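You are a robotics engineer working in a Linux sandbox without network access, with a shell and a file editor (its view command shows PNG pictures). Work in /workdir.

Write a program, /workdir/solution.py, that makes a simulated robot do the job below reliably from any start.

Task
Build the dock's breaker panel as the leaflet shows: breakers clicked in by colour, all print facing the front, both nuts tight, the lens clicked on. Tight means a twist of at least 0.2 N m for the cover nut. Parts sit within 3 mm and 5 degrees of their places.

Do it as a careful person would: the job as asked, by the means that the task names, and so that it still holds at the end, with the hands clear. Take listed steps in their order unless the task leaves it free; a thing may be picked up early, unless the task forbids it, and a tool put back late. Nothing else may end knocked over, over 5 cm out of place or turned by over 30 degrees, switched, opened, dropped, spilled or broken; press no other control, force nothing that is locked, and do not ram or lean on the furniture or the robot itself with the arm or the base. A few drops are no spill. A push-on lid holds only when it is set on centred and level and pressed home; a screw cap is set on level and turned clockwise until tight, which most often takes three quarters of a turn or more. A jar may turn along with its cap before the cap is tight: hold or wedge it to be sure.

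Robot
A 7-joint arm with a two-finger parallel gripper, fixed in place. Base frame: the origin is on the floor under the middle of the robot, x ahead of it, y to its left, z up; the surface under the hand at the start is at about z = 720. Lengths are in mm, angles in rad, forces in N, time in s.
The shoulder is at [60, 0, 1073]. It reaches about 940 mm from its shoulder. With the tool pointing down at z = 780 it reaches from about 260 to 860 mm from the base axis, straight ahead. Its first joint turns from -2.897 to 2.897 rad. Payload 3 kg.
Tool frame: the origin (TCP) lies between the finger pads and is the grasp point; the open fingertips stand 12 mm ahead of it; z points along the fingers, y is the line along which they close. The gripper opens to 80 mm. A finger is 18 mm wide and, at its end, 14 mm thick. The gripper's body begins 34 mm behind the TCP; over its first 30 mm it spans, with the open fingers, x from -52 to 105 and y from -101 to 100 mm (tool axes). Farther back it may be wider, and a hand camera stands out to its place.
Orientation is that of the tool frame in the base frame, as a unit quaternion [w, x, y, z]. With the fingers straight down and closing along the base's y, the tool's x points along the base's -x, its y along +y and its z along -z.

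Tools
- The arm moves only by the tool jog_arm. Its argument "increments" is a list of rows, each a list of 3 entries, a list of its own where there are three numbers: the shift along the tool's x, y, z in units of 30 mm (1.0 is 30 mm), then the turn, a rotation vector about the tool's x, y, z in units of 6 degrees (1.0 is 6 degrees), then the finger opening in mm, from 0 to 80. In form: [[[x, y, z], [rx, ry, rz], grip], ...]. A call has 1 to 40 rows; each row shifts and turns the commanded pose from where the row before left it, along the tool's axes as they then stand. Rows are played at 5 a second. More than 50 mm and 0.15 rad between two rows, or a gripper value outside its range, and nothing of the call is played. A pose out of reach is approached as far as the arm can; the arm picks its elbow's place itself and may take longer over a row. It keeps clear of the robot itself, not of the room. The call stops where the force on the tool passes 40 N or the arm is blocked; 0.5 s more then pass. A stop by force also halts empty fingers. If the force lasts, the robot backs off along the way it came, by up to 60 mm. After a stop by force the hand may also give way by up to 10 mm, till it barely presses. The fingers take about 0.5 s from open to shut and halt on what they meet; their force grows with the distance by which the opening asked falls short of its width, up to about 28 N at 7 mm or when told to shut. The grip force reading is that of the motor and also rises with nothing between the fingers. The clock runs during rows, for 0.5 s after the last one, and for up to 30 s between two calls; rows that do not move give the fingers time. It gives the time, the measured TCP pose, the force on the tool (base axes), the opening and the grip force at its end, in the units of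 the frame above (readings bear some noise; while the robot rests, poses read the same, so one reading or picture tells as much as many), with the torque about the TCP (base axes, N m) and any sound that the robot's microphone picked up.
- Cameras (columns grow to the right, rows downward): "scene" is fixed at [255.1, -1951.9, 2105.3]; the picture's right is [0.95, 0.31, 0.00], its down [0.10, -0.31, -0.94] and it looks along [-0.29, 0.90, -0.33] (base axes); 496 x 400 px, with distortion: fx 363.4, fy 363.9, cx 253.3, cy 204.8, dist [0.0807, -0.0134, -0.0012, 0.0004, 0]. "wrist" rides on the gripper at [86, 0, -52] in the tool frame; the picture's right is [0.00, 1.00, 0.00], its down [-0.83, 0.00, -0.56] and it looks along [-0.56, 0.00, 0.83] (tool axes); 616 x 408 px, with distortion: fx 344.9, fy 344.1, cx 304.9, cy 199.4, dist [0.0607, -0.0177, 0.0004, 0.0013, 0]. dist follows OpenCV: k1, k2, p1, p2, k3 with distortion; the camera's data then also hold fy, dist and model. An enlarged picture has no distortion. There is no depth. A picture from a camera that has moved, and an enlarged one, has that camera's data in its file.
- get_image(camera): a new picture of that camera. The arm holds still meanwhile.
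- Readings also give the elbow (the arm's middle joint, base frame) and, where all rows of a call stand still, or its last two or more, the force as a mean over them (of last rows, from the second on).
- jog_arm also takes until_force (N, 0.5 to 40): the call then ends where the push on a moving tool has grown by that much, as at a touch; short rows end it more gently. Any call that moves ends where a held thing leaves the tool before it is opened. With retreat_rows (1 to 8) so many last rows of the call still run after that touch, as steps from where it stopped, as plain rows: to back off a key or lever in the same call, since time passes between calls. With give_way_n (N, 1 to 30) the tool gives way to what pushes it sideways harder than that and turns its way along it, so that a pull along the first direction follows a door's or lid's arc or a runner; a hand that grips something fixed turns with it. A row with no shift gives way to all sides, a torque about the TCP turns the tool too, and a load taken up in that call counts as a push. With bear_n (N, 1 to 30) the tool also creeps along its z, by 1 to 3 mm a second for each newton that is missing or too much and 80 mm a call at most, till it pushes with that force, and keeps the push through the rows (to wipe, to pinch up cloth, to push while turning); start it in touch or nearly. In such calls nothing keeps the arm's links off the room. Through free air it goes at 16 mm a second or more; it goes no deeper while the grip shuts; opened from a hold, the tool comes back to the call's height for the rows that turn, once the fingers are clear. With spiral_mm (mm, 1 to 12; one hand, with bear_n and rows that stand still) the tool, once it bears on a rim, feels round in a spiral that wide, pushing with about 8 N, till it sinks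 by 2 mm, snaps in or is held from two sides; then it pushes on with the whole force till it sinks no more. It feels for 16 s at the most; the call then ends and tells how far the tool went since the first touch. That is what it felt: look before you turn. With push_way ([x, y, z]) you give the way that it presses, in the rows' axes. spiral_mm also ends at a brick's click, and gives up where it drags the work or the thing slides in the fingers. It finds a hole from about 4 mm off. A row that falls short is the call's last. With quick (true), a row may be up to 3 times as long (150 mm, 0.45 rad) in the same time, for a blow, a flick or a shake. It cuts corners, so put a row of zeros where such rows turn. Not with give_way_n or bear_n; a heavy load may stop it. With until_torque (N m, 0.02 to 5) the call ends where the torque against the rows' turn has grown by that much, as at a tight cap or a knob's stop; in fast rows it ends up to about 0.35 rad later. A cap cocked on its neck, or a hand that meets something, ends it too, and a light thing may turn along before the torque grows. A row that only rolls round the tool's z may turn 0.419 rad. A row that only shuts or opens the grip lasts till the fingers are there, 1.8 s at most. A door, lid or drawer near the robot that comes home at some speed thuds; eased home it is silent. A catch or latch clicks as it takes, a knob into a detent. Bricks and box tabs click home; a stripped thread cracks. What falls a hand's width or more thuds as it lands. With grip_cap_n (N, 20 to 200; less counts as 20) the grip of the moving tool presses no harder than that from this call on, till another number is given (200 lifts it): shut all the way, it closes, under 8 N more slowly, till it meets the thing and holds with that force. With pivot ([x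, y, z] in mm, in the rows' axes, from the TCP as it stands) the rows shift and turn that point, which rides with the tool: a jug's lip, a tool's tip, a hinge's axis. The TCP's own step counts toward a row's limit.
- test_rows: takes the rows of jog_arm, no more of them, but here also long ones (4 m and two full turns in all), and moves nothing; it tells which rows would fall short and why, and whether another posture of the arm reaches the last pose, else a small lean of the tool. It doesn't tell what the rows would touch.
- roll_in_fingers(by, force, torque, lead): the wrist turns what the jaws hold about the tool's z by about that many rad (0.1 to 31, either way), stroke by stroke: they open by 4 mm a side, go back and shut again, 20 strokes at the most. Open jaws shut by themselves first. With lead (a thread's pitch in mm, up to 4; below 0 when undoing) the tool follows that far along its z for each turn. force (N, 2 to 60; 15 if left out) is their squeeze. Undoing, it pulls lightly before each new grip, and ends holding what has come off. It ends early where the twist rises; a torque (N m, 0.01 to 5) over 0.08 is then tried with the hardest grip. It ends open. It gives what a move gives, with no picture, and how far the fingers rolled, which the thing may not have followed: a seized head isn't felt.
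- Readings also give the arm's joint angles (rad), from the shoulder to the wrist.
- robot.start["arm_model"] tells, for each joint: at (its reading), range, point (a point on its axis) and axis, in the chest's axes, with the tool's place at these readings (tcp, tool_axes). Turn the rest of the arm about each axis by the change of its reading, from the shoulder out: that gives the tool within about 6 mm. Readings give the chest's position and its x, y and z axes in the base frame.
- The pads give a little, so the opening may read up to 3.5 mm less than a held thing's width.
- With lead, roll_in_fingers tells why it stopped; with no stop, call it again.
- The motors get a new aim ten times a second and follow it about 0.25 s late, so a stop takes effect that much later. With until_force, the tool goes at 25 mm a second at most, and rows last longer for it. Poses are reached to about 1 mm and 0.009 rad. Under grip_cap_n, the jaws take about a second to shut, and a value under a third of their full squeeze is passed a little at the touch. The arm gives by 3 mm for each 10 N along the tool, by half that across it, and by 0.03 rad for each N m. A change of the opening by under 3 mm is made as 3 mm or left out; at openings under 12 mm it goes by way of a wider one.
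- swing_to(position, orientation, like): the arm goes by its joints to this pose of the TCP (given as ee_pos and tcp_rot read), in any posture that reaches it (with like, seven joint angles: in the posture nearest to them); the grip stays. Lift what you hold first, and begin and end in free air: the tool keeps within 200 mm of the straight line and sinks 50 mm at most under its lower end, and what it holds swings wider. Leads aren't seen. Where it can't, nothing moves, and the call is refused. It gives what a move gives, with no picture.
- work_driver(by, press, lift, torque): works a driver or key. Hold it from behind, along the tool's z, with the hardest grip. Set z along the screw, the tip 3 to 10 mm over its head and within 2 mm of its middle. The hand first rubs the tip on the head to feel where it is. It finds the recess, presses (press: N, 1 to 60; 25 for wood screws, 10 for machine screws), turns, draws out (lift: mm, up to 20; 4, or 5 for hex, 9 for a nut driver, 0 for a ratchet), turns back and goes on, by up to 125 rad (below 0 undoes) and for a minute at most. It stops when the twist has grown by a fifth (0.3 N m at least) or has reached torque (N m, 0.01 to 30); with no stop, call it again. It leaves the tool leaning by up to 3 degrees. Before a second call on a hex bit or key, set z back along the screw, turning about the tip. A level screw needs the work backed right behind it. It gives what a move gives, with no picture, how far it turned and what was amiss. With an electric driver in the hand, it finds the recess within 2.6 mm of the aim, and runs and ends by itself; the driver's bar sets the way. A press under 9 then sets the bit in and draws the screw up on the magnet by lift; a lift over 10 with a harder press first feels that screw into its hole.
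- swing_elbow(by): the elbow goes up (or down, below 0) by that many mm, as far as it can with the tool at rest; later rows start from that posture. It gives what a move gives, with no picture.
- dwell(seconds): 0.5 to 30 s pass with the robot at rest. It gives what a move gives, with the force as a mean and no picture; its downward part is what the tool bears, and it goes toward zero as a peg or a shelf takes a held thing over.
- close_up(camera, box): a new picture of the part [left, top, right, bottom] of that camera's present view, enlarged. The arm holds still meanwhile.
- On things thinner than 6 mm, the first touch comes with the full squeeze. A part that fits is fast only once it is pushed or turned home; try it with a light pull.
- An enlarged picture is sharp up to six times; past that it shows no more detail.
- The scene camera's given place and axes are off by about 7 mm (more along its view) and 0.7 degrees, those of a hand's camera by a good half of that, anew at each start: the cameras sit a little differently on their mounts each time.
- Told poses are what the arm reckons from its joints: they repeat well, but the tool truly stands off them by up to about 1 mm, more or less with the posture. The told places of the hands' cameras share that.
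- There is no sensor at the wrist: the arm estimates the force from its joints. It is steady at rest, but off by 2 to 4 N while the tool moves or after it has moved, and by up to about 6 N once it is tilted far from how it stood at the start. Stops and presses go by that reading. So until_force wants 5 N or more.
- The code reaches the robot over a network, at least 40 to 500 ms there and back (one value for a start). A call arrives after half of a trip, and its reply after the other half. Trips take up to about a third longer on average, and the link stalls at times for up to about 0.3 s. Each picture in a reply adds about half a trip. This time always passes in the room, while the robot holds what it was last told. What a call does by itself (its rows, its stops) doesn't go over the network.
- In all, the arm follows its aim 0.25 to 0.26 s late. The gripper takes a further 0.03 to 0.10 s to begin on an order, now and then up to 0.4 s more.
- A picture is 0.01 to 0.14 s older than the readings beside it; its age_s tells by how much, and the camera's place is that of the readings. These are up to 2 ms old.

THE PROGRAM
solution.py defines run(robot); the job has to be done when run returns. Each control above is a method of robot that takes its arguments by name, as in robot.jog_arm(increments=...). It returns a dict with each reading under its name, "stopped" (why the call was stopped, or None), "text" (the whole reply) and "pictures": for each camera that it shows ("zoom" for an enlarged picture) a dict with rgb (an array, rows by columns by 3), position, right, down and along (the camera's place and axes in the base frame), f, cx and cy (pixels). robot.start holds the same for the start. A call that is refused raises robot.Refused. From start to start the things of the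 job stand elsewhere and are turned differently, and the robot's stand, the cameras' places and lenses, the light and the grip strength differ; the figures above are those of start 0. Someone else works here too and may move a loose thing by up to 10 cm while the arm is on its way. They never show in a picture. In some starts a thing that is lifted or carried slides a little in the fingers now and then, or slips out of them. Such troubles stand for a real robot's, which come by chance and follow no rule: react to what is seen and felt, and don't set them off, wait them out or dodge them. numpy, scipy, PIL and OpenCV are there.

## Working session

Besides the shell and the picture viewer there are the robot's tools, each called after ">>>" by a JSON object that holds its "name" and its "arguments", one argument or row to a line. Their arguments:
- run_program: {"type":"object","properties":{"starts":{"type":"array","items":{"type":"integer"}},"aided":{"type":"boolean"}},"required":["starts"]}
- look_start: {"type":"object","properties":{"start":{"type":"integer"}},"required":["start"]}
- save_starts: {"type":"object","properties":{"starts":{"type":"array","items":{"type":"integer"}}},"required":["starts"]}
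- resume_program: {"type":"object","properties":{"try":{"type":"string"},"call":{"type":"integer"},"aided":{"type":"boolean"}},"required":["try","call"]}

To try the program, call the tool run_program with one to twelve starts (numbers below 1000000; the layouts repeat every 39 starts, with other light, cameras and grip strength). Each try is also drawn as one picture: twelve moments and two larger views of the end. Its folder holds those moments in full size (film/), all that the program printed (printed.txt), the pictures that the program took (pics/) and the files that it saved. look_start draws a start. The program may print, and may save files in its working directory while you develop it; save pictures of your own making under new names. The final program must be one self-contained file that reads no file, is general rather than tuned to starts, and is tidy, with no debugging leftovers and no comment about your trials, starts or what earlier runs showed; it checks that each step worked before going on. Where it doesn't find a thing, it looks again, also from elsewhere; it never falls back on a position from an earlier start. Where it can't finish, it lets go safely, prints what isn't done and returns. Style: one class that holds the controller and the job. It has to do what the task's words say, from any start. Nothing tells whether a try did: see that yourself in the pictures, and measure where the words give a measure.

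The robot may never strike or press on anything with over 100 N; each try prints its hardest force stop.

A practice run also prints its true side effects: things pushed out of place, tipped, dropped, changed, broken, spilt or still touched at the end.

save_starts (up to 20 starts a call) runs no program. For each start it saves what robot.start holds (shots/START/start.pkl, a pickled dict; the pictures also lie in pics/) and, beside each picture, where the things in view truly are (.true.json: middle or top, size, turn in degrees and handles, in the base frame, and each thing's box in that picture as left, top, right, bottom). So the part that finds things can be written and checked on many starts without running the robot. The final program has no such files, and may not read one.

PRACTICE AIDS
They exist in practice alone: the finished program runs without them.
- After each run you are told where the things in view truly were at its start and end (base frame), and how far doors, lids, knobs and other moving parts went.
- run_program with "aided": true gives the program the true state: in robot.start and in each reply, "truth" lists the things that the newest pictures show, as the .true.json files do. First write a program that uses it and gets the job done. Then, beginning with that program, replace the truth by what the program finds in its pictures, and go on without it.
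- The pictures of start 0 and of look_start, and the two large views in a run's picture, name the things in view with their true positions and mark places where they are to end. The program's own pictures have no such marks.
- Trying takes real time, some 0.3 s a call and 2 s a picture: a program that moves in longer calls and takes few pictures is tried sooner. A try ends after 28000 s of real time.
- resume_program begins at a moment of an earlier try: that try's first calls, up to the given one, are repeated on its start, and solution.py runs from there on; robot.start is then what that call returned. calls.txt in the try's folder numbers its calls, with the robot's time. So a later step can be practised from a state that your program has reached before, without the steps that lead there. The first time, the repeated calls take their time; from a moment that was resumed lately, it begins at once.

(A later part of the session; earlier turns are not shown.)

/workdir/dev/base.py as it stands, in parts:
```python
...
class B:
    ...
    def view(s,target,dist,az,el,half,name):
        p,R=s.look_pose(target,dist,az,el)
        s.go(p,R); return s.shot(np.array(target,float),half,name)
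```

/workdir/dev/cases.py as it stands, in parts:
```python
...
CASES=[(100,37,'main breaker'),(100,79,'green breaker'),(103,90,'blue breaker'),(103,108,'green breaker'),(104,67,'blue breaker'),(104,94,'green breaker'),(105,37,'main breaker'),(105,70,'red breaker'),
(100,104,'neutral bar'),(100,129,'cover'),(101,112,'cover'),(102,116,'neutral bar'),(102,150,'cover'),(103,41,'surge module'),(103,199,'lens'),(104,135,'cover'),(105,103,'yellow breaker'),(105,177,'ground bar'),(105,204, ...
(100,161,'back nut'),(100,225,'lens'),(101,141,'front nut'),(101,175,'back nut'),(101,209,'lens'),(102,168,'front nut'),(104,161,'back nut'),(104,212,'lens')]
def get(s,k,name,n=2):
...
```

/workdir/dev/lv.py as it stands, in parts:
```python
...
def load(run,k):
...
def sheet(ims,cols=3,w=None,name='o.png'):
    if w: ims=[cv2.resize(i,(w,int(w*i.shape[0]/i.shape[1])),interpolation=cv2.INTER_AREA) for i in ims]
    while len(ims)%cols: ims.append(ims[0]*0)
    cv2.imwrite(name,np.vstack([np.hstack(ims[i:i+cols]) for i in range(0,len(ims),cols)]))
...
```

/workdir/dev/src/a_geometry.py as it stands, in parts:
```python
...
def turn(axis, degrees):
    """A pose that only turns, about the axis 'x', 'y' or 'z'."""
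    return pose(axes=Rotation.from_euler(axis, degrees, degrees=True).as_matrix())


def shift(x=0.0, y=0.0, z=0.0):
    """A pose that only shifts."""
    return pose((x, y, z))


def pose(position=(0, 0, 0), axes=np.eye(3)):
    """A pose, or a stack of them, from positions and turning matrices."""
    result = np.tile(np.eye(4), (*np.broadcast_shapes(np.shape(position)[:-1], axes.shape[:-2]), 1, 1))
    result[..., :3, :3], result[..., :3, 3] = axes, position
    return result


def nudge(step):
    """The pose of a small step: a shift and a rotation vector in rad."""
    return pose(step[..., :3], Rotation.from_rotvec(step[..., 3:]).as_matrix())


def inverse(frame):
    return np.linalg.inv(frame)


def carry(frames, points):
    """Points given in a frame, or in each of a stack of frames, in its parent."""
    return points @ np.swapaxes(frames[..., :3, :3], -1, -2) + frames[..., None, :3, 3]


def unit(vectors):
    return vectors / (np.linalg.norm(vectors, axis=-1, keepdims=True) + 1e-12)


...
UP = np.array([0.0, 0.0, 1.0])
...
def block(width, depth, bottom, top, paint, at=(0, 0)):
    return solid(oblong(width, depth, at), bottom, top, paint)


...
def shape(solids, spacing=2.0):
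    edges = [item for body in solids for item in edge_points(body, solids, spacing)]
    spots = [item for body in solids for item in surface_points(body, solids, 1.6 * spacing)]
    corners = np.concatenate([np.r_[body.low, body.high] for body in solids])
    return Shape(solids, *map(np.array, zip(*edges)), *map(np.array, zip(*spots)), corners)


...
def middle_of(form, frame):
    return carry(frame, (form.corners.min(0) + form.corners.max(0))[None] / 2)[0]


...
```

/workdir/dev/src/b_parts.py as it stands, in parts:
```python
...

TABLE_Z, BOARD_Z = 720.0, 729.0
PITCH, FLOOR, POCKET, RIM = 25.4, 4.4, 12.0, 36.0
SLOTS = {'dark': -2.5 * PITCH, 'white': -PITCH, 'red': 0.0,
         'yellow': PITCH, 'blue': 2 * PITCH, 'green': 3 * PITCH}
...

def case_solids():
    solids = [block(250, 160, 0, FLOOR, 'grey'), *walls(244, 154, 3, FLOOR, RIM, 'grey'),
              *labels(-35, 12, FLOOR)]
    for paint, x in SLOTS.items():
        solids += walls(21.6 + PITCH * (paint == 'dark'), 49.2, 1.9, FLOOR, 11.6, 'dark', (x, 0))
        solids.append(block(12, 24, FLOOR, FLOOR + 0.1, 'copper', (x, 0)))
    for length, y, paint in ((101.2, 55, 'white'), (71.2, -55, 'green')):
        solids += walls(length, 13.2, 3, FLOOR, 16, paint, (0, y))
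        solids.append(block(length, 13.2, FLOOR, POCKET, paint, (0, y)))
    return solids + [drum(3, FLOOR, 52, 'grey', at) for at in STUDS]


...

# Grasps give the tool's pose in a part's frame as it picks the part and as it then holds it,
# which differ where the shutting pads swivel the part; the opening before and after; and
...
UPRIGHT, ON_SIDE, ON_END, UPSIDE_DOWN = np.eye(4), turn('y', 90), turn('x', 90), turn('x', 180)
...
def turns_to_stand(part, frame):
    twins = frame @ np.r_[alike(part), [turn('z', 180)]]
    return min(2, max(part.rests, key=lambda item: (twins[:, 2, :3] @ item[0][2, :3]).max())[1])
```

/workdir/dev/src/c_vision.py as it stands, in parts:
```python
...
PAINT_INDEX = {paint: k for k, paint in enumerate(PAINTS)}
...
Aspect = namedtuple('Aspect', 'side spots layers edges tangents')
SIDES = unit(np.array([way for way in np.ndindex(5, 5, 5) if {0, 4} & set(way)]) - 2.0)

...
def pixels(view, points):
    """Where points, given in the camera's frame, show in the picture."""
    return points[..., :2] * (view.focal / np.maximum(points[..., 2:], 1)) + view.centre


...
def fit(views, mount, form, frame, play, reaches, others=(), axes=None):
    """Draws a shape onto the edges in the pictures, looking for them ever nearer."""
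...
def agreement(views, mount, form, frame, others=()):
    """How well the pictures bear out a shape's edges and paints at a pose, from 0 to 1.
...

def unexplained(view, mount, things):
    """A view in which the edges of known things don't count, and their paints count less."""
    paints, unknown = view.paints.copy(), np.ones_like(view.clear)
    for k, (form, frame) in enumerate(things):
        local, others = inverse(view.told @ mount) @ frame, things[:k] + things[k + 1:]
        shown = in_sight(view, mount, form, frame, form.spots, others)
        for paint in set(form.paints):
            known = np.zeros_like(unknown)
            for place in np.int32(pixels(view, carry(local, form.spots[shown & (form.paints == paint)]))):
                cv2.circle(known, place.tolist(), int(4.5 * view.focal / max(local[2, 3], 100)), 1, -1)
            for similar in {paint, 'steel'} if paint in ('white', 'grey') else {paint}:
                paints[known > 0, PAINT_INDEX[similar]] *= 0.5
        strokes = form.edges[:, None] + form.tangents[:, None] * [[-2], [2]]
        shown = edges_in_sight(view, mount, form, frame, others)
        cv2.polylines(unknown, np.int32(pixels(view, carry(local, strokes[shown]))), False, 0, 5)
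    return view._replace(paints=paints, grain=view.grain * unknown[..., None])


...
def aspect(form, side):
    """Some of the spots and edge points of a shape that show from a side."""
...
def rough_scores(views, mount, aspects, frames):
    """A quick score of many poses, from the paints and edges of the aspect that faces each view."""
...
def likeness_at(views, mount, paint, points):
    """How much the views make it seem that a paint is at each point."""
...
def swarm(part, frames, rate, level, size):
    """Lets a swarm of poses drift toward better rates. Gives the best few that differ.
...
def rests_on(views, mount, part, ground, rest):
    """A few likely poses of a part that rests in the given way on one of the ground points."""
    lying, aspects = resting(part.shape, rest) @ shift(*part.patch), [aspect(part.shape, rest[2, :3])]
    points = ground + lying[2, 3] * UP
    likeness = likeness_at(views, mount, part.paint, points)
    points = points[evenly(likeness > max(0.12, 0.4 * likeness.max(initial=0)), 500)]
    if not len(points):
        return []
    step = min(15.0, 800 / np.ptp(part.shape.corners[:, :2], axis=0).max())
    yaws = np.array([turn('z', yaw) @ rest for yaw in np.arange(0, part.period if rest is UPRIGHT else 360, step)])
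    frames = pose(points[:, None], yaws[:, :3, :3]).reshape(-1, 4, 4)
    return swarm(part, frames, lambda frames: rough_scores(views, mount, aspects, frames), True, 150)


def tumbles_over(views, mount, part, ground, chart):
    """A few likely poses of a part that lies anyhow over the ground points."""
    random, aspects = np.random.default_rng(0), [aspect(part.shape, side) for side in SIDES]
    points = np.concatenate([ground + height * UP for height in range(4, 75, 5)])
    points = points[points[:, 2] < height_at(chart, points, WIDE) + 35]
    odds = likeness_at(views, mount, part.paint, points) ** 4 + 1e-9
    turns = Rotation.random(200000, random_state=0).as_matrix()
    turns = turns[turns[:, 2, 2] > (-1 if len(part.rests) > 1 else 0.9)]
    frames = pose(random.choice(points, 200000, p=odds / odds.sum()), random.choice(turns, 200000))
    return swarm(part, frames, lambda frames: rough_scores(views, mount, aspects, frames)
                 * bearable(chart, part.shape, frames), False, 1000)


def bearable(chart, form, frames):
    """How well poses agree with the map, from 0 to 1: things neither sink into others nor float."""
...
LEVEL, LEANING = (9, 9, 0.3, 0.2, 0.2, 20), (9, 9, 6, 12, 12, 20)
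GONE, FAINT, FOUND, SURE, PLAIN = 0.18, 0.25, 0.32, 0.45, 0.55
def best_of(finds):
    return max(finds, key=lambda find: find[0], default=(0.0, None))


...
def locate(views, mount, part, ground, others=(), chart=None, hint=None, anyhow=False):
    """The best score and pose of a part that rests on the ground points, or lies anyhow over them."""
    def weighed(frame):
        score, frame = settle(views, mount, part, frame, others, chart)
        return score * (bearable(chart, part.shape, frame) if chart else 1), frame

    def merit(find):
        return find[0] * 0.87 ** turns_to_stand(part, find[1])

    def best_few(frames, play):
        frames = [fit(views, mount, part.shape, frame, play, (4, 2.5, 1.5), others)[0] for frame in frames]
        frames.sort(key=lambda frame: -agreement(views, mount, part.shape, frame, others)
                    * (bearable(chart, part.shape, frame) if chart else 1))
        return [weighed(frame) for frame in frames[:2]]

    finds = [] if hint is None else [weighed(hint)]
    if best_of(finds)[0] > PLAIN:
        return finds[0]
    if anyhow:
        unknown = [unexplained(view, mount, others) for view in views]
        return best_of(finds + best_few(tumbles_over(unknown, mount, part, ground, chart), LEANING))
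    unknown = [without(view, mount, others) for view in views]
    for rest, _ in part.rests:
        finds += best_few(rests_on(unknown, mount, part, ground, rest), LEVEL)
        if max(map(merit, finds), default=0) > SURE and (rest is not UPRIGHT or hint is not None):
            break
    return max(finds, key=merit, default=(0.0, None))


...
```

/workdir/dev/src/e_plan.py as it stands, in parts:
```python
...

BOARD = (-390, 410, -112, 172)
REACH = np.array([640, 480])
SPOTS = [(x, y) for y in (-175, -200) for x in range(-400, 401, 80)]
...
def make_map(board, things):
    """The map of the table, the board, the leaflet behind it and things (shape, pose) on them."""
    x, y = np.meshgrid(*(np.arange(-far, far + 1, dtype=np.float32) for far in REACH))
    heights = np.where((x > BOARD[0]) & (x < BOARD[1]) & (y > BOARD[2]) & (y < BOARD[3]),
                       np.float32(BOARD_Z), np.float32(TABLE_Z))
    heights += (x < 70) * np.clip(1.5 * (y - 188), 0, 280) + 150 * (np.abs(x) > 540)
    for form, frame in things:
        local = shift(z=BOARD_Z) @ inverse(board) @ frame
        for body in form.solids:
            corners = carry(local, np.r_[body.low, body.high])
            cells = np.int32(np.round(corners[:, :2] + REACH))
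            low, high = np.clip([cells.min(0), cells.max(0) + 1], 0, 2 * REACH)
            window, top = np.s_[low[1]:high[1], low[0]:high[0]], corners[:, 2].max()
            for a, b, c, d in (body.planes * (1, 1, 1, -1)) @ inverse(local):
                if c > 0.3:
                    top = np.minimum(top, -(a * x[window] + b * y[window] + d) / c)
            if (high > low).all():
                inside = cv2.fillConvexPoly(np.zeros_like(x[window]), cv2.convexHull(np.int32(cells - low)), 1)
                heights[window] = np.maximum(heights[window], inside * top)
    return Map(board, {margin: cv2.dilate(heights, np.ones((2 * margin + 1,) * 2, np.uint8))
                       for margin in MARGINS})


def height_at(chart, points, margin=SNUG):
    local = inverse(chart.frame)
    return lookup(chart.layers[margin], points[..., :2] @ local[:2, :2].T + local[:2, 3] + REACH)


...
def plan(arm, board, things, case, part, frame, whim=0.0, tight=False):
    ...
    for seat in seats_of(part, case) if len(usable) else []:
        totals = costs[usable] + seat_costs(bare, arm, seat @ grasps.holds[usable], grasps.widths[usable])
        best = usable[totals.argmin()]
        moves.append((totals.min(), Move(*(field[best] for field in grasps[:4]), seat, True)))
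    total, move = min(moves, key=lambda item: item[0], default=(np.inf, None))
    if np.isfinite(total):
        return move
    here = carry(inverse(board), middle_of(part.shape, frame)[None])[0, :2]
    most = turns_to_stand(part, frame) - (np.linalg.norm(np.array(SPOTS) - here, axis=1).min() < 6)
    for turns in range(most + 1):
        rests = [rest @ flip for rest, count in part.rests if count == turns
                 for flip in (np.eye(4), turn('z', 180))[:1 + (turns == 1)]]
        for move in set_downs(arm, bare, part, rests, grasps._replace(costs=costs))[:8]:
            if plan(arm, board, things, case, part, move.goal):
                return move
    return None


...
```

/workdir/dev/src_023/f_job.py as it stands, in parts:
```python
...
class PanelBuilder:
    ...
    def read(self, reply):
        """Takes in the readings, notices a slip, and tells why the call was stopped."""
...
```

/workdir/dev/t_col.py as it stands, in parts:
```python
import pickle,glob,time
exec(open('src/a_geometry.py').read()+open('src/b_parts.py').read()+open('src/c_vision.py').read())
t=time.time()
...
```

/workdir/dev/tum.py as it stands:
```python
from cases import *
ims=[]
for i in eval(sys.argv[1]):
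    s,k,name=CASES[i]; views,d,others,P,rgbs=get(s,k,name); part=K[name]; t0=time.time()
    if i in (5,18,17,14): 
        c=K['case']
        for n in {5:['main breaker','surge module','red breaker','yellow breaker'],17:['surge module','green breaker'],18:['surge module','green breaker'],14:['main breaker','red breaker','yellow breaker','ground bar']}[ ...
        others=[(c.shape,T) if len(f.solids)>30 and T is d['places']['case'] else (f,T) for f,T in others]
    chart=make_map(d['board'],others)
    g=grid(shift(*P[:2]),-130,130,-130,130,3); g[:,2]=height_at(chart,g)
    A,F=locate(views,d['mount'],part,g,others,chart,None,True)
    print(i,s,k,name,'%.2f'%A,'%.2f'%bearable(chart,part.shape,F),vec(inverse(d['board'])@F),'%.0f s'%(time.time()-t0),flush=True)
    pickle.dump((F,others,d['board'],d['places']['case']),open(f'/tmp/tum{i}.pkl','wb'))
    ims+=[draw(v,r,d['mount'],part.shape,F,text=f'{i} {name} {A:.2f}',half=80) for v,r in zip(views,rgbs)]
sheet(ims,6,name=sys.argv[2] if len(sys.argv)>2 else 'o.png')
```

View /workdir/dev/o.png

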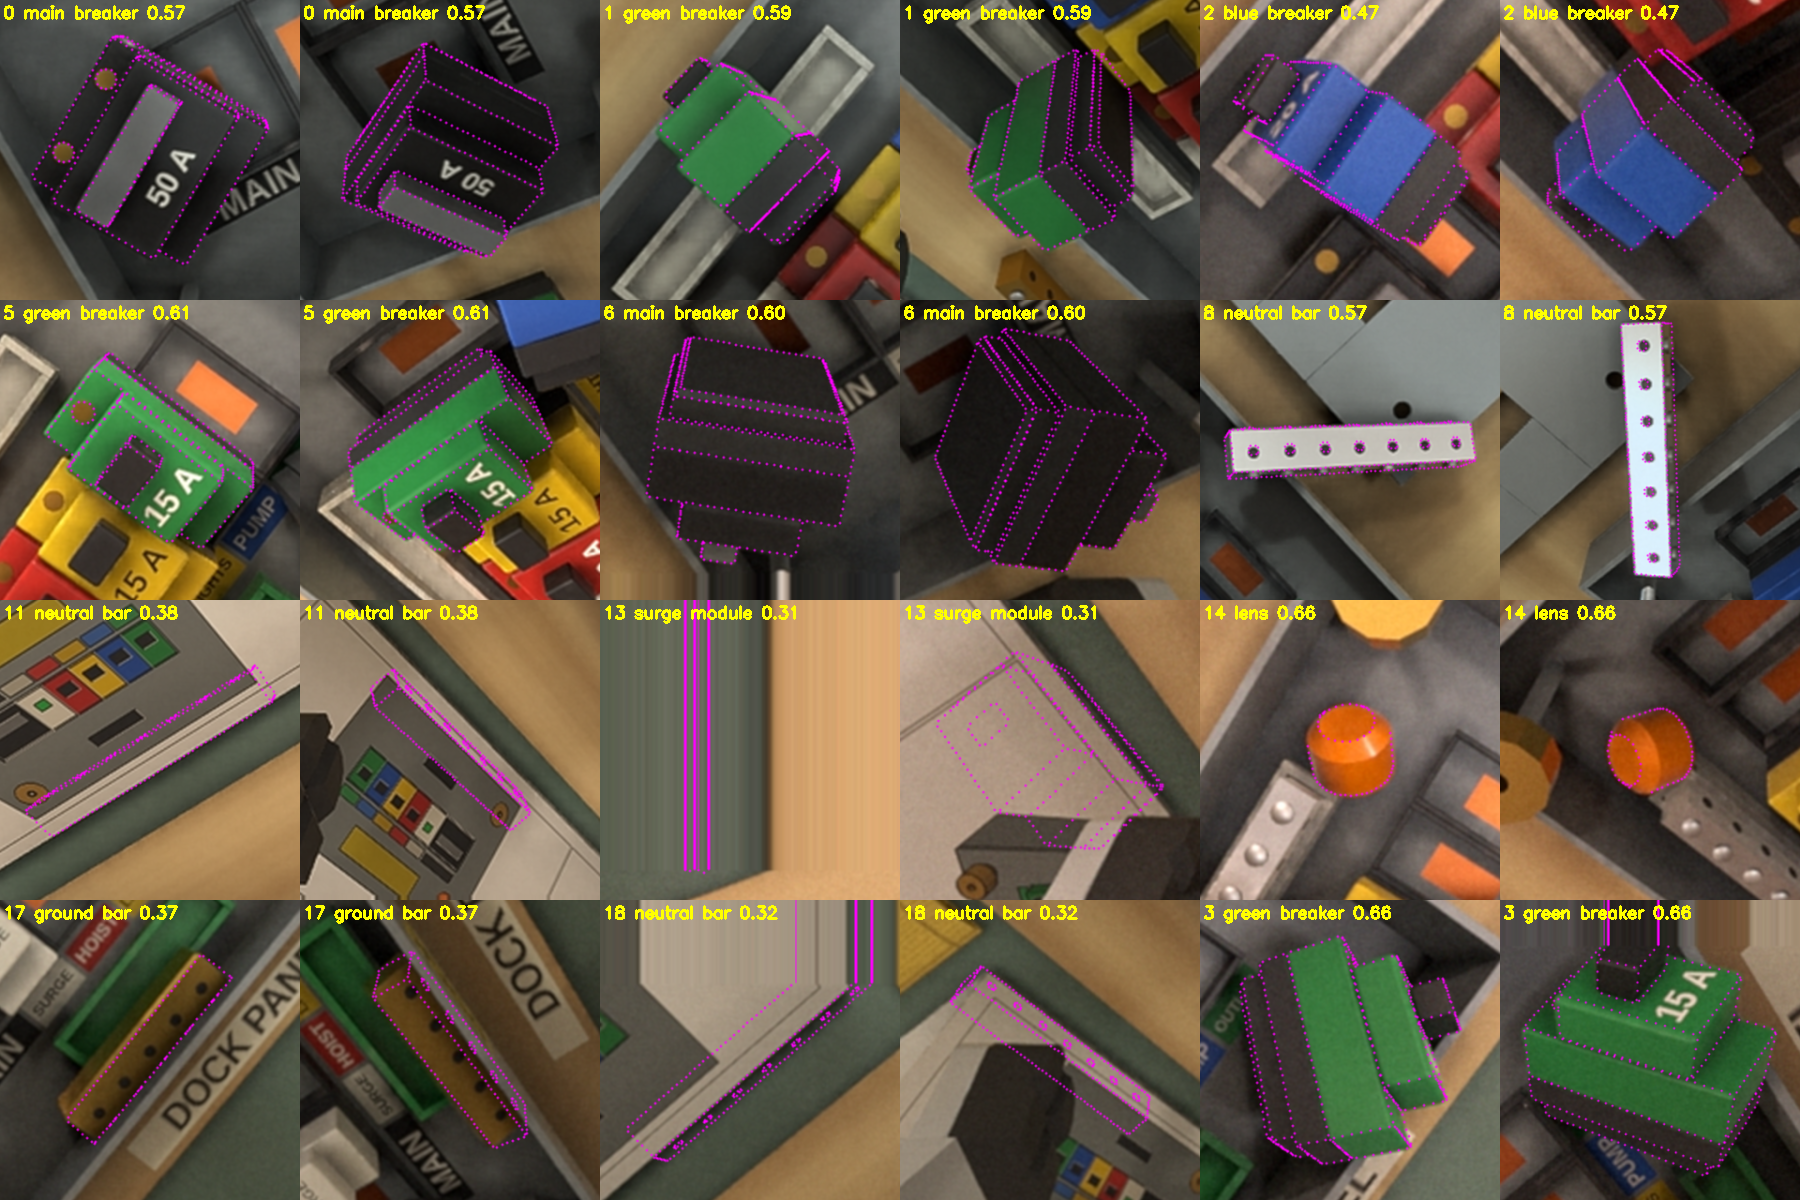

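```bash
cd /workdir/dev; cat > lf.py <<'E'
from cases import *
ims=[]
for s,k in [(102,115),(102,116),(105,204),(103,41),(100,7),(101,8),(104,7),(105,8),(102,8)]:
    run=glob.glob(f'../runs/*_start{s}')[-1]; v,d=load(run,k); _,d2=load(run,20); B=d2['board']; im=d['rgb'][...,::-1].copy()
    for pts in ([(-300,186,-9),(70,186,-9),(70,330,207),(-300,330,207)],[(-390,-112,0),(410,-112,0),(410,172,0),(-390,172,0)]):
        P=np.array(pts,float); P=np.concatenate([np.linspace(P[i],P[(i+1)%4],100) for i in range(4)])
        for x,y in np.int32(pixels(v,carry(inverse(v.told@d2['mount'])@B,P))): cv2.circle(im,(int(x),int(y)),1,(255,0,255),-1)
    ims.append(im)
sheet(ims,3,600)
E
python lf.py
```

```text
(no output)
```

View /workdir/dev/o.png

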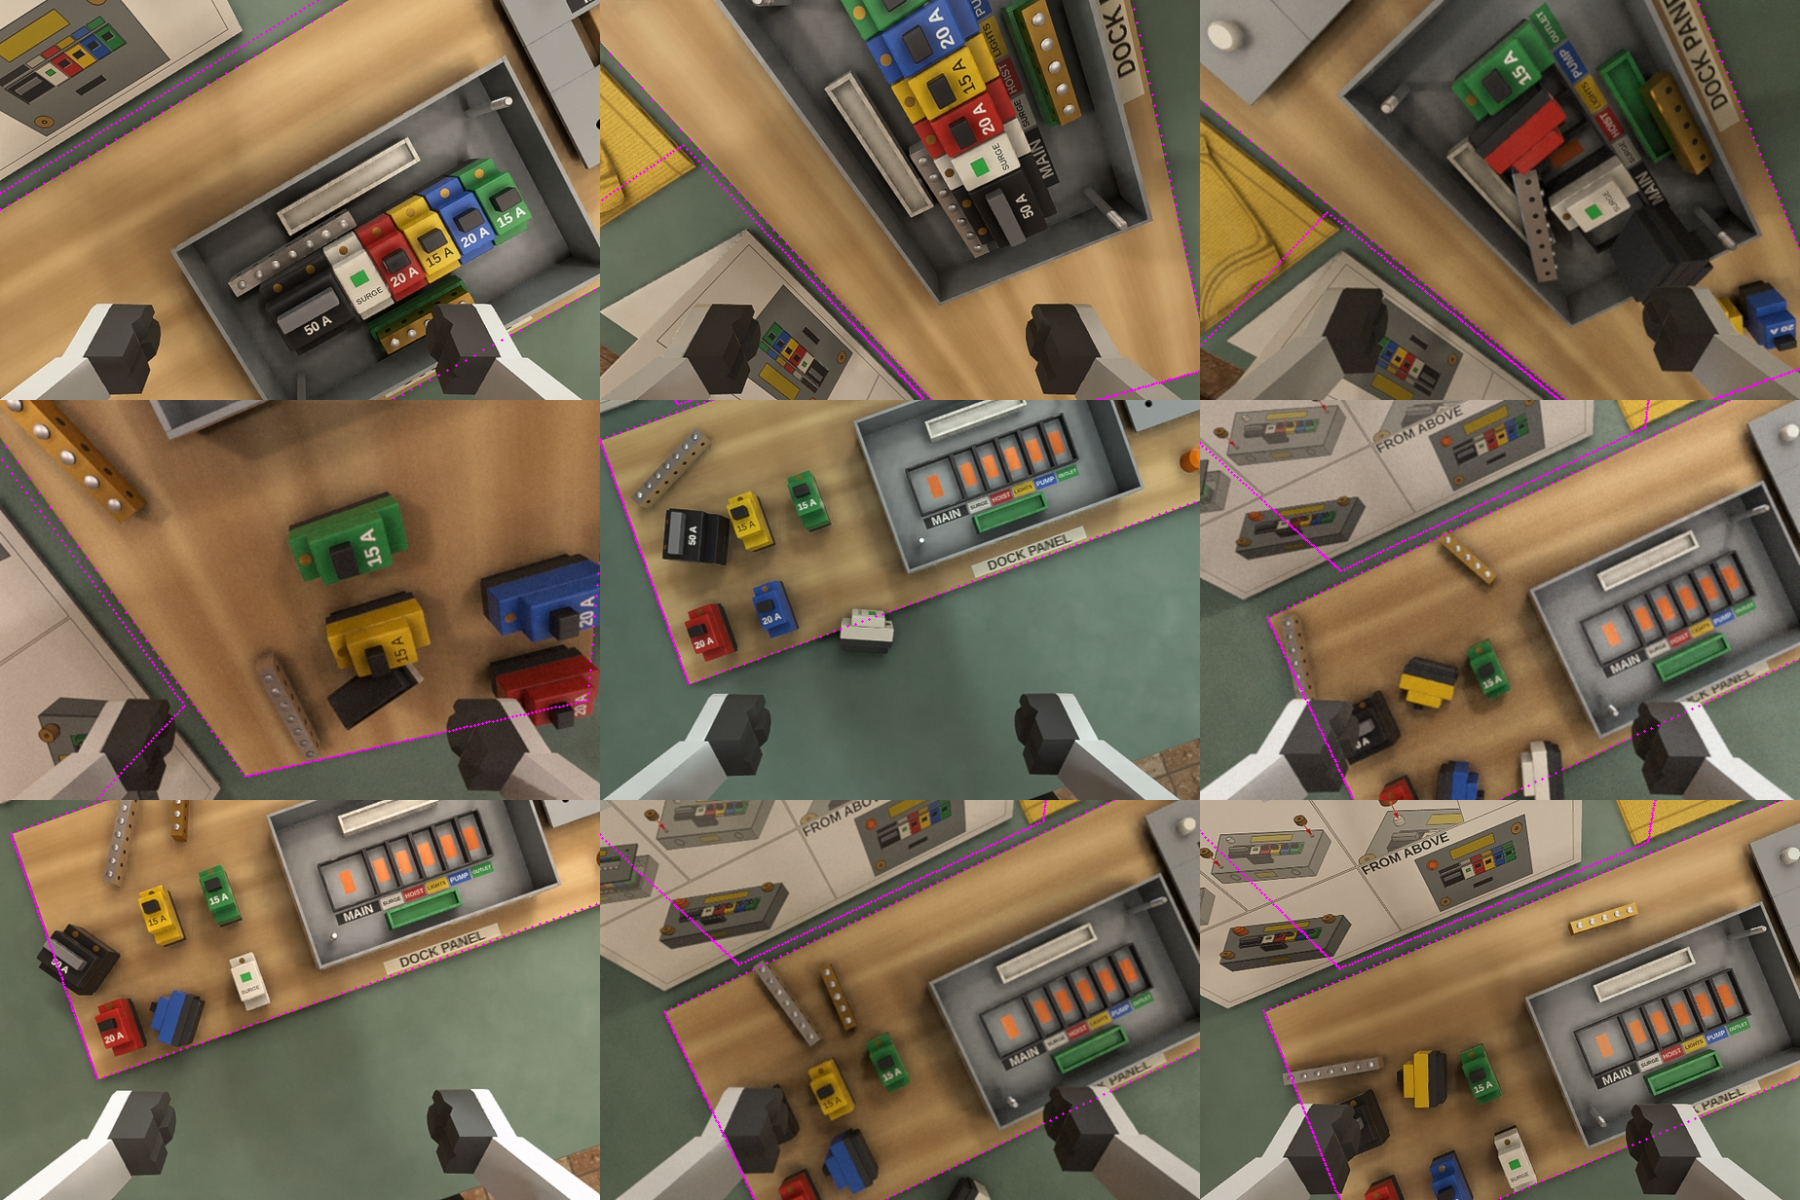

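```bash
cd /workdir/dev; python - <<'E'
s=open('src/c_vision.py').read()
s=s.replace('''def unexplained(view, mount, things):
    """A view in which the edges of known things don't count, and their paints count less."""
    paints, unknown = view.paints.copy(), np.ones_like(view.clear)
''','''def unexplained(view, mount, board, things):
    """A view in which the paints and edges of known things, and all behind the board, count less."""
    camera, (rows, columns) = inverse(board) @ view.told @ mount, np.indices(view.clear.shape)
    rays = np.dstack([(np.dstack([columns, rows]) - view.centre) / view.focal, np.ones_like(rows)])
    unknown = np.uint8(rays @ camera[:3, :3].T @ (0, camera[2, 3], LEAFLET - camera[1, 3]) < 0)
    paints = view.paints * unknown[..., None]
''').replace("unexplained(view, mount, others)","unexplained(view, mount, chart.frame, others)")
s=s.replace('''    return swarm(part, frames, lambda frames: rough_scores(views, mount, aspects, frames)
                 * bearable(chart, part.shape, frames), False, 1000)
''','''    found = swarm(part, frames, lambda frames: rough_scores(views, mount, aspects, frames)
                  * bearable(chart, part.shape, frames), False, 1000)
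    middle = shift(*middle_of(part.shape, UPRIGHT))
    return [frame @ middle @ turn('x', roll) @ inverse(middle) for frame in found for roll in (0, 90, 180, 270)]
''')
open('src/c_vision.py','w').write(s)
s=open('src/b_parts.py').read()
s=s.replace("TABLE_Z, BOARD_Z = 720.0, 729.0\n","TABLE_Z, BOARD_Z = 720.0, 729.0\nBOARD, LEAFLET = (-390, 410, -112, 172), 188\n")
open('src/b_parts.py','w').write(s)
s=open('src/e_plan.py').read()
s=s.replace("BOARD = (-390, 410, -112, 172)\n","").replace("(y - 188)","(y - LEAFLET)")
open('src/e_plan.py','w').write(s)
E
export OMP_NUM_THREADS=1; (python tum.py "[11,13,8]" o.png > a.txt 2>&1 &  python tum.py "[17,18,2]" o2.png > b.txt 2>&1; wait); cat a.txt b.txt;  python - <<'E'
import cv2,numpy as np
a=cv2.imread('o.png');b=cv2.imread('o2.png');cv2.imwrite('o.png',np.vstack([a,b[:300]]))
E
```

```text
11 102 116 neutral bar 0.38 0.82 [   1.87  -81.34   40.07  111.67  -27.18 -114.65] 13 s
13 103 41 surge module 0.62 1.00 [-285.97   42.2    37.62  152.3    37.12  -64.06] 12 s
8 100 104 neutral bar 0.44 1.00 [134.47  11.79  39.41  59.93 120.92  99.44] 12 s
17 105 177 ground bar 0.37 0.86 [-19.02 -67.72  33.95  -0.49 175.02 -22.86] 12 s
18 105 204 neutral bar 0.51 1.00 [ 25.83 -92.11  24.5  159.38   1.1    5.86] 12 s
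2 103 90 blue breaker 0.47 1.00 [-24.11  19.67  34.98 -68.1   -2.38   6.32] 13 s
```

View /workdir/dev/o.png

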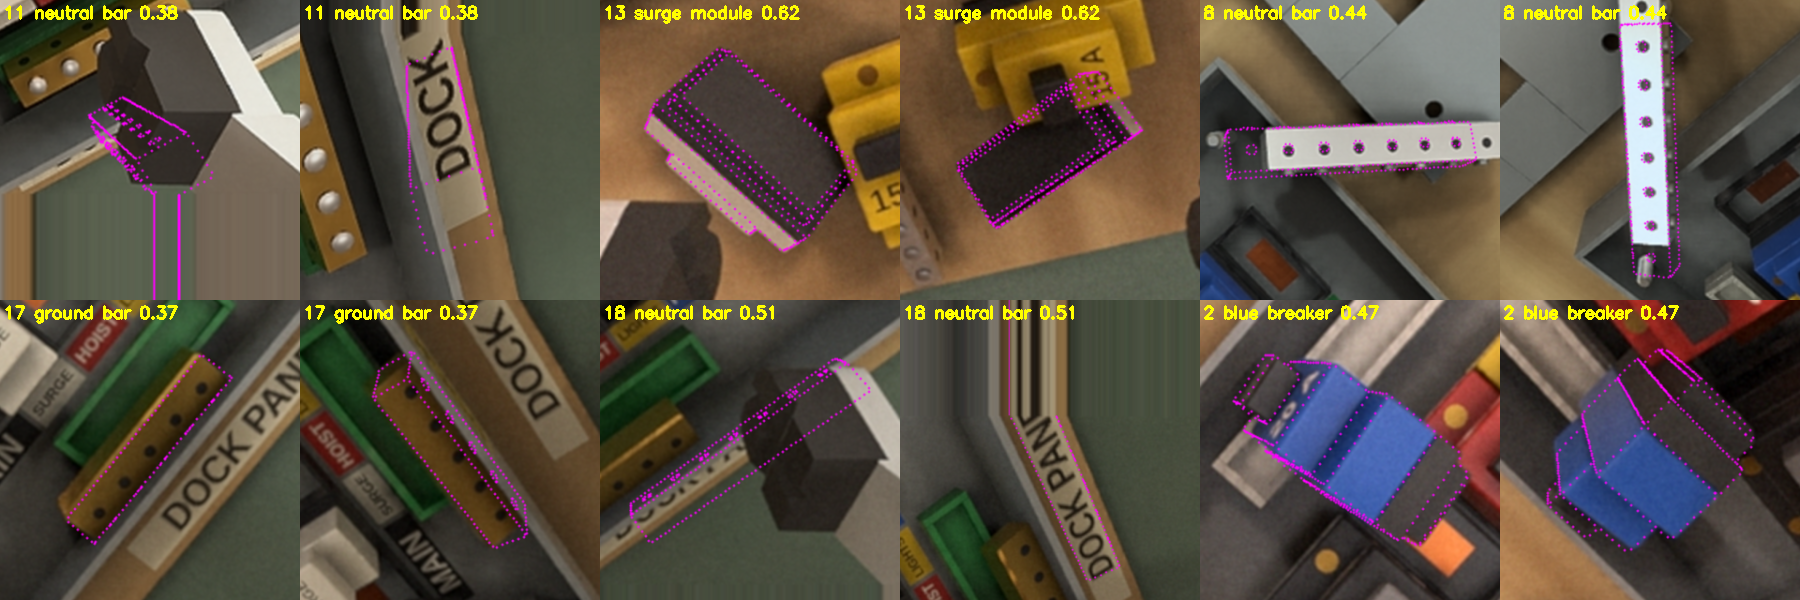

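```bash
cd /workdir/dev; cat > db.py <<'E'
from cases import *
ims=[]
TR={17:[-19.04,-59.51,22.82,0.01,139.35,-113.22],11:[-62,33,25,0,0,0],18:None,8:[144.63,2.88,35.73,-95.11,47.29,-14.58]}
for i in TR:
    s,k,name=CASES[i]; views,d,others,P,rgbs=get(s,k,name); part=K[name]
    F,others,B,_=pickle.load(open(f'/tmp/tum{i}.pkl','rb')); chart=make_map(B,others); m=d['mount']
    U=[unexplained(v,m,B,others) for v in views]
    for v,r in zip(U,rgbs):
        g=np.linalg.norm(v.grain,axis=2)
        ims+=[np.uint8(np.clip(np.dstack([255*v.paints[...,PAINT_INDEX[part.paint]],0*g,g*300]),0,255))*v.clear[...,None]]
    if TR[i]:
        T=B@nudge(np.r_[TR[i][:3],np.radians(TR[i][3:])])
        A,T=best_of([(agreement(views,m,part.shape,f,others),f) for f in [fit(views,m,part.shape,shift(z=z)@T@shift(x,y),LEANING,(4,3,2,2,1.2,.8),others)[0] for x in (-5,0,5) for y in (-5,0,5) for z in (-10,-5,0,5,10)]])
        asp=[aspect(part.shape,s) for s in SIDES]
        print(i,A,vec(inverse(B)@T),rough_scores(U,m,asp,np.array([T,F,T@shift(0,2),T@shift(0,4),T@shift(5),T@turn('z',5),T@turn('x',15)])),bearable(chart,part.shape,np.array([T,F])))
sheet(ims,4,500)
E
python db.py
```

```text
17 0.5482402056227047 [ -18.94  -60.58   24.09    0.15 -147.17  103.54] [0.19 0.3  0.2  0.17 0.14 0.18 0.14] [0.5  0.86]
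11 0.3354261115689455 [-59.68  36.86  14.76  -2.52   2.65   0.82] [0.14 0.23 0.12 0.08 0.14 0.12 0.15] [1.   0.82]
8 0.5731506531131486 [144.64   2.83  35.85 -95.79  47.49 -14.27] [0.25 0.23 0.24 0.2  0.18 0.25 0.29] [1. 1.]
```

View /workdir/dev/o.png

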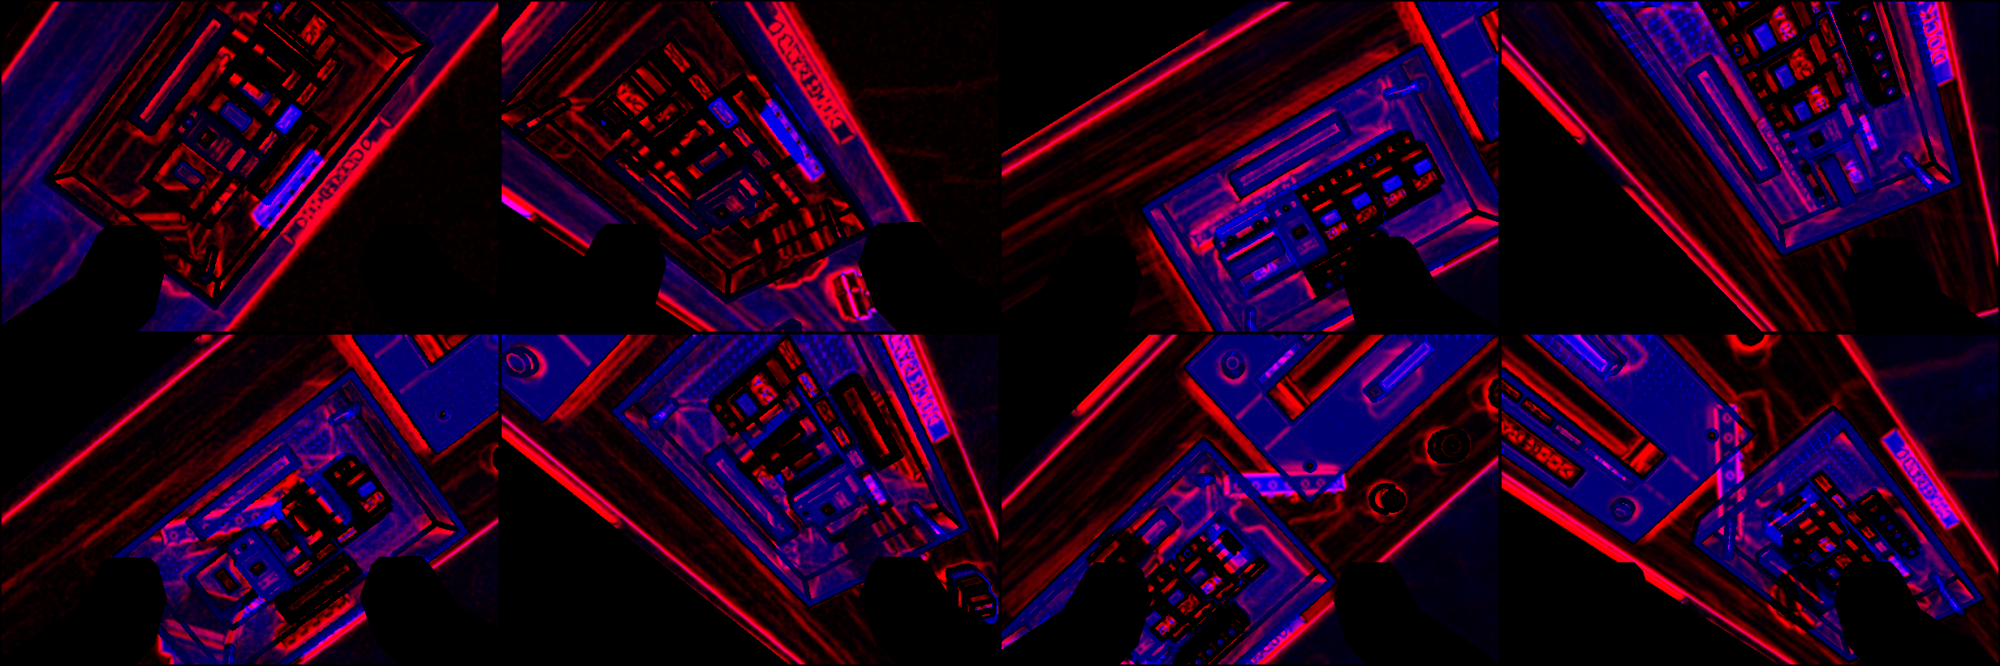

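```bash
cd /workdir/dev; cat > lf.py <<'E'
from cases import *
ims=[]
for s,k in [(100,2),(101,5),(104,2),(105,5),(102,2),(3,2),(61,2),(68,2)]:
    run=glob.glob(f'../runs/*_start{s}')[-1]; v,d=load(run,k); _,d2=load(run,20); B=d2['board']
    x,y=np.meshgrid(np.arange(-90,90,.25),np.arange(-80,-120,-.25))
    P=pixels(v,carry(inverse(v.told@d2['mount'])@B,np.dstack([x,y,0*x]).reshape(-1,3))).reshape(*x.shape,2)
    im=cv2.remap(d['rgb'][...,::-1],np.float32(P),None,1)
    for a in range(-80,90,20): cv2.line(im,((a+90)*4,0),((a+90)*4,12),(255,0,255)); cv2.putText(im,str(a),((a+90)*4,22),0,.4,(0,255,255))
    for a in range(-90,-120,-10): cv2.line(im,(0,(-80-a)*4),(40,(-80-a)*4),(255,0,255))
    ims.append(im)
sheet(ims,2)
E
python lf.py
```

```text
(no output)
```

View /workdir/dev/o.png

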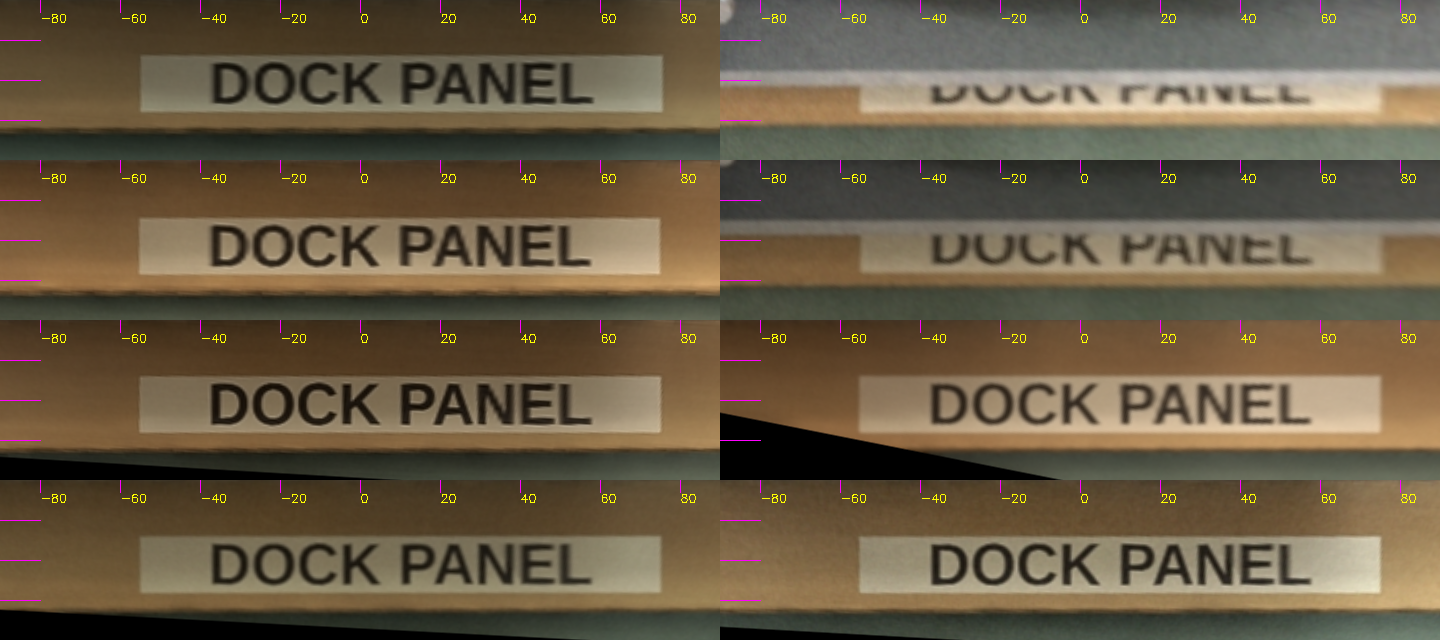

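```bash
cd /workdir/dev; cat > lf.py <<'E'
from cases import *
ims=[]
L=[]
for s in (3,61,68,62):
    run=glob.glob(f'../runs/01[78]_start{s}')[-1]
    for f in sorted(glob.glob(run+'/v*.pkl'))[::-1]:
        k=int(f[-7:-4]); v,d=load(run,k)
        if 'cover' not in d['to_do'] and not d['carried'] and (inverse(d['board'])@v.told)[0,3]>170: L.append((run,k)); break
L+=[('../runs/023_start101',k) for k in range(113,135)]
for run,k in L:
    v,d=load(run,k); B=d['board']
    x,y=np.meshgrid(np.arange(150,420,.5),np.arange(150,-30,-.5))
    P=pixels(v,carry(inverse(v.told@d['mount'])@B,np.dstack([x,y,0*x+10]).reshape(-1,3))).reshape(*x.shape,2)
    im=cv2.remap(d['rgb'][...,::-1],np.float32(P),None,1)
    if (im.sum(2)>0).mean()<.8: continue
    for a in range(160,420,20): cv2.line(im,((a-150)*2,0),((a-150)*2,400),(255,0,255)); cv2.putText(im,str(a),((a-150)*2,22),0,.4,(0,255,255))
    for a in range(140,-30,-20): cv2.line(im,(0,(150-a)*2),(540,(150-a)*2),(255,0,255));cv2.putText(im,str(a),(0,(150-a)*2),0,.4,(0,255,255))
    ims.append(im)
sheet(ims[:6],3)
E
python lf.py
```

```text
(no output)
```

View /workdir/dev/o.png

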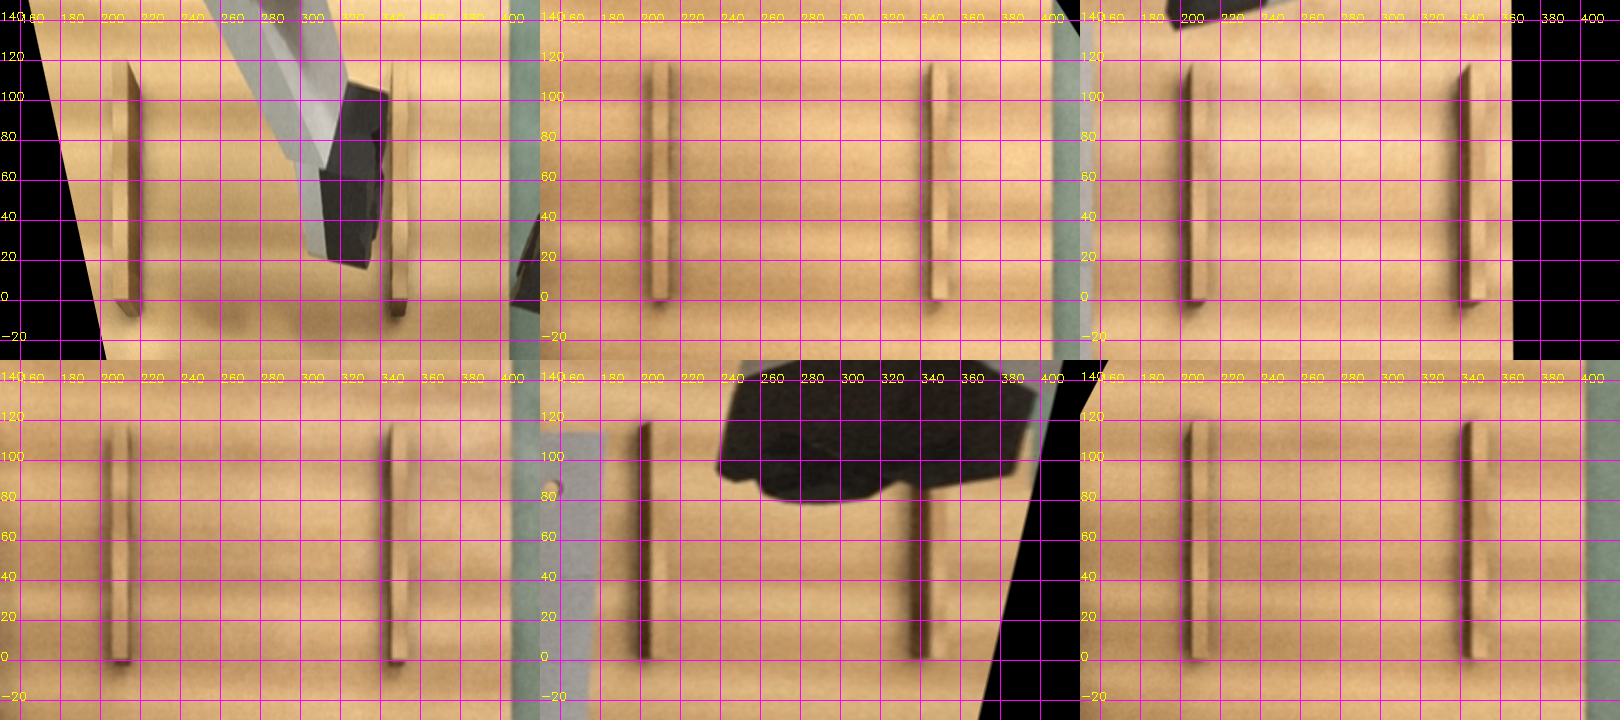

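```bash
cd /workdir/dev; python - <<'E'
s=open('src/b_parts.py').read()
s=s.replace("BOARD, LEAFLET = (-390, 410, -112, 172), 188\n","").replace("TABLE_Z, BOARD_Z = 720.0, 729.0\n","TABLE_Z, BOARD_Z, LEAFLET_Y = 720.0, 729.0, 188.0\n")
s=s.replace('''def case_solids():''','''def board_solids():
    """The board with its label and the cover's battens, in the frame that the case has at first."""
    return [block(800, 284, -9, 0, 'wood', (10, 30)), block(130, 14, 0, 0.1, 'white', (10, -101)),
            *(block(8, 120, 0, 10, 'wood', (x, 60)) for x in (210, 350))]


def case_solids():''')
s=s.replace('''# Grasps give the tool's pose''','''BOARD = shape(board_solids(), 4)

# Grasps give the tool's pose''')
open('src/b_parts.py','w').write(s)
s=open('src/e_plan.py').read()
a=s.index("    heights = np.where((x > BOARD"); b=s.index("        local = shift(z=BOARD_Z)")
s=s[:a]+'''    heights = np.float32(TABLE_Z + (x < 70) * np.clip(1.5 * (y - LEAFLET_Y), 0, 280) + 150 * (np.abs(x) > 540))
    for form, frame in [(BOARD, board), *things]:
'''+s[b:]
s=s.replace('''            for a, b, c, d in (body.planes * (1, 1, 1, -1)) @ inverse(local):
                if c > 0.3:''','''            for a, b, c, d in (body.planes * (1, 1, 1, -1)) @ inverse(local):
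                if 0.3 < c < 0.9999:''')
s=s.replace('''    most = turns_to_stand(part, frame) - (np.linalg.norm(np.array(SPOTS) - here, axis=1).min() < 6)
    for turns in range(most + 1):
''','''    on_spot = np.linalg.norm(np.array(SPOTS) - here, axis=1).min() < 6
    for turns in range(turns_to_stand(part, frame) if on_spot else 3):
''')
open('src/e_plan.py','w').write(s)
s=open('src/c_vision.py').read()
s=s.replace("LEAFLET - camera","LEAFLET_Y - camera").replace('''    paints = view.paints * unknown[..., None]
''','''    paints, things = view.paints * unknown[..., None], [(BOARD, board), *things]
''')
a=s.index("def tumbles_over"); b=s.index("    found = swarm(part, frames, lambda")
s=s[:a]+'''def tumbles_over(views, mount, part, ground, chart, hint):
    """A few likely poses of a part that lies anyhow over the ground points, most likely near the hint."""
    random, aspects = np.random.default_rng(0), [aspect(part.shape, side) for side in SIDES]
    points = np.concatenate([ground + height * UP for height in range(4, 75, 5)])
    points = points[points[:, 2] < height_at(chart, points, WIDE) + 35]
    odds = likeness_at(views, mount, part.paint, points) ** 4 + 1e-9
    turns = Rotation.random(TRIES, random_state=0).as_matrix()
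    turns = turns[turns[:, 2, 2] > (-1 if len(part.rests) > 1 else 0.9)]
    frames = pose(random.choice(points, TRIES, p=odds / odds.sum()), random.choice(turns, TRIES))
    if hint is not None:
        odds *= np.exp(-np.linalg.norm((points - (hint @ shift(*part.patch))[:3, 3])[:, :2], axis=1) / 10)
        turns = Rotation.from_rotvec(random.normal(0, 0.35, (TRIES, 3))).as_matrix() @ hint[:3, :3]
        frames = np.r_[frames, pose(random.choice(points, TRIES, p=odds / odds.sum()), turns)]
'''+s[b:]
s=s.replace("tumbles_over(unknown, mount, part, ground, chart)","tumbles_over(unknown, mount, part, ground, chart, hint)")
s=s.replace("SIDES = unit(","TRIES = 200000\nSIDES = unit(")
s=s.replace("> SURE and (rest is not UPRIGHT or hint is not None):","> (PLAIN if rest is UPRIGHT else SURE):")
open('src/c_vision.py','w').write(s)
s=open('tum.py').read()
s=s.replace("    A,F=locate(views,d['mount'],part,g,others,chart,None,True)","""    H={8:(163.4,10.5,-20.5),11:(-61.8,77.4,177.7),17:(-38.1,-5.1,19.4),18:(-35.4,73.6,13.6)}.get(i)
    H=H and d['board']@shift(H[0],H[1],75)@turn('z',H[2])
    A,F=locate(views,d['mount'],part,g,others,chart,H,True)""")
open('tum.py','w').write(s)
E
export OMP_NUM_THREADS=1; (python tum.py "[11,13,8]" o.png > a.txt 2>&1 &  python tum.py "[17,18,2]" o2.png > b.txt 2>&1; wait); cat a.txt b.txt;  python - <<'E'
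import cv2,numpy as np
a=cv2.imread('o.png');b=cv2.imread('o2.png');cv2.imwrite('o.png',np.vstack([a,b[:300]]))
E
```

```text
11 102 116 neutral bar 0.65 1.00 [ -58.85   35.05    4.08    0.43   -0.58 -178.71] 18 s
13 103 41 surge module 0.62 1.00 [-285.96   42.19   37.65  152.52   37.14  -63.97] 11 s
8 100 104 neutral bar 0.57 1.00 [144.63   2.83  35.85 -95.75  47.48 -14.29] 18 s
17 105 177 ground bar 0.36 1.00 [-24.48 -64.28  46.19  -5.78 146.13 -20.09] 17 s
18 105 204 neutral bar 0.55 1.00 [-31.76  40.07  22.43 -86.43  19.03 -19.65] 16 s
2 103 90 blue breaker 0.51 0.90 [-21.84  18.86  35.03 -70.06  -7.27   3.95] 13 s
```

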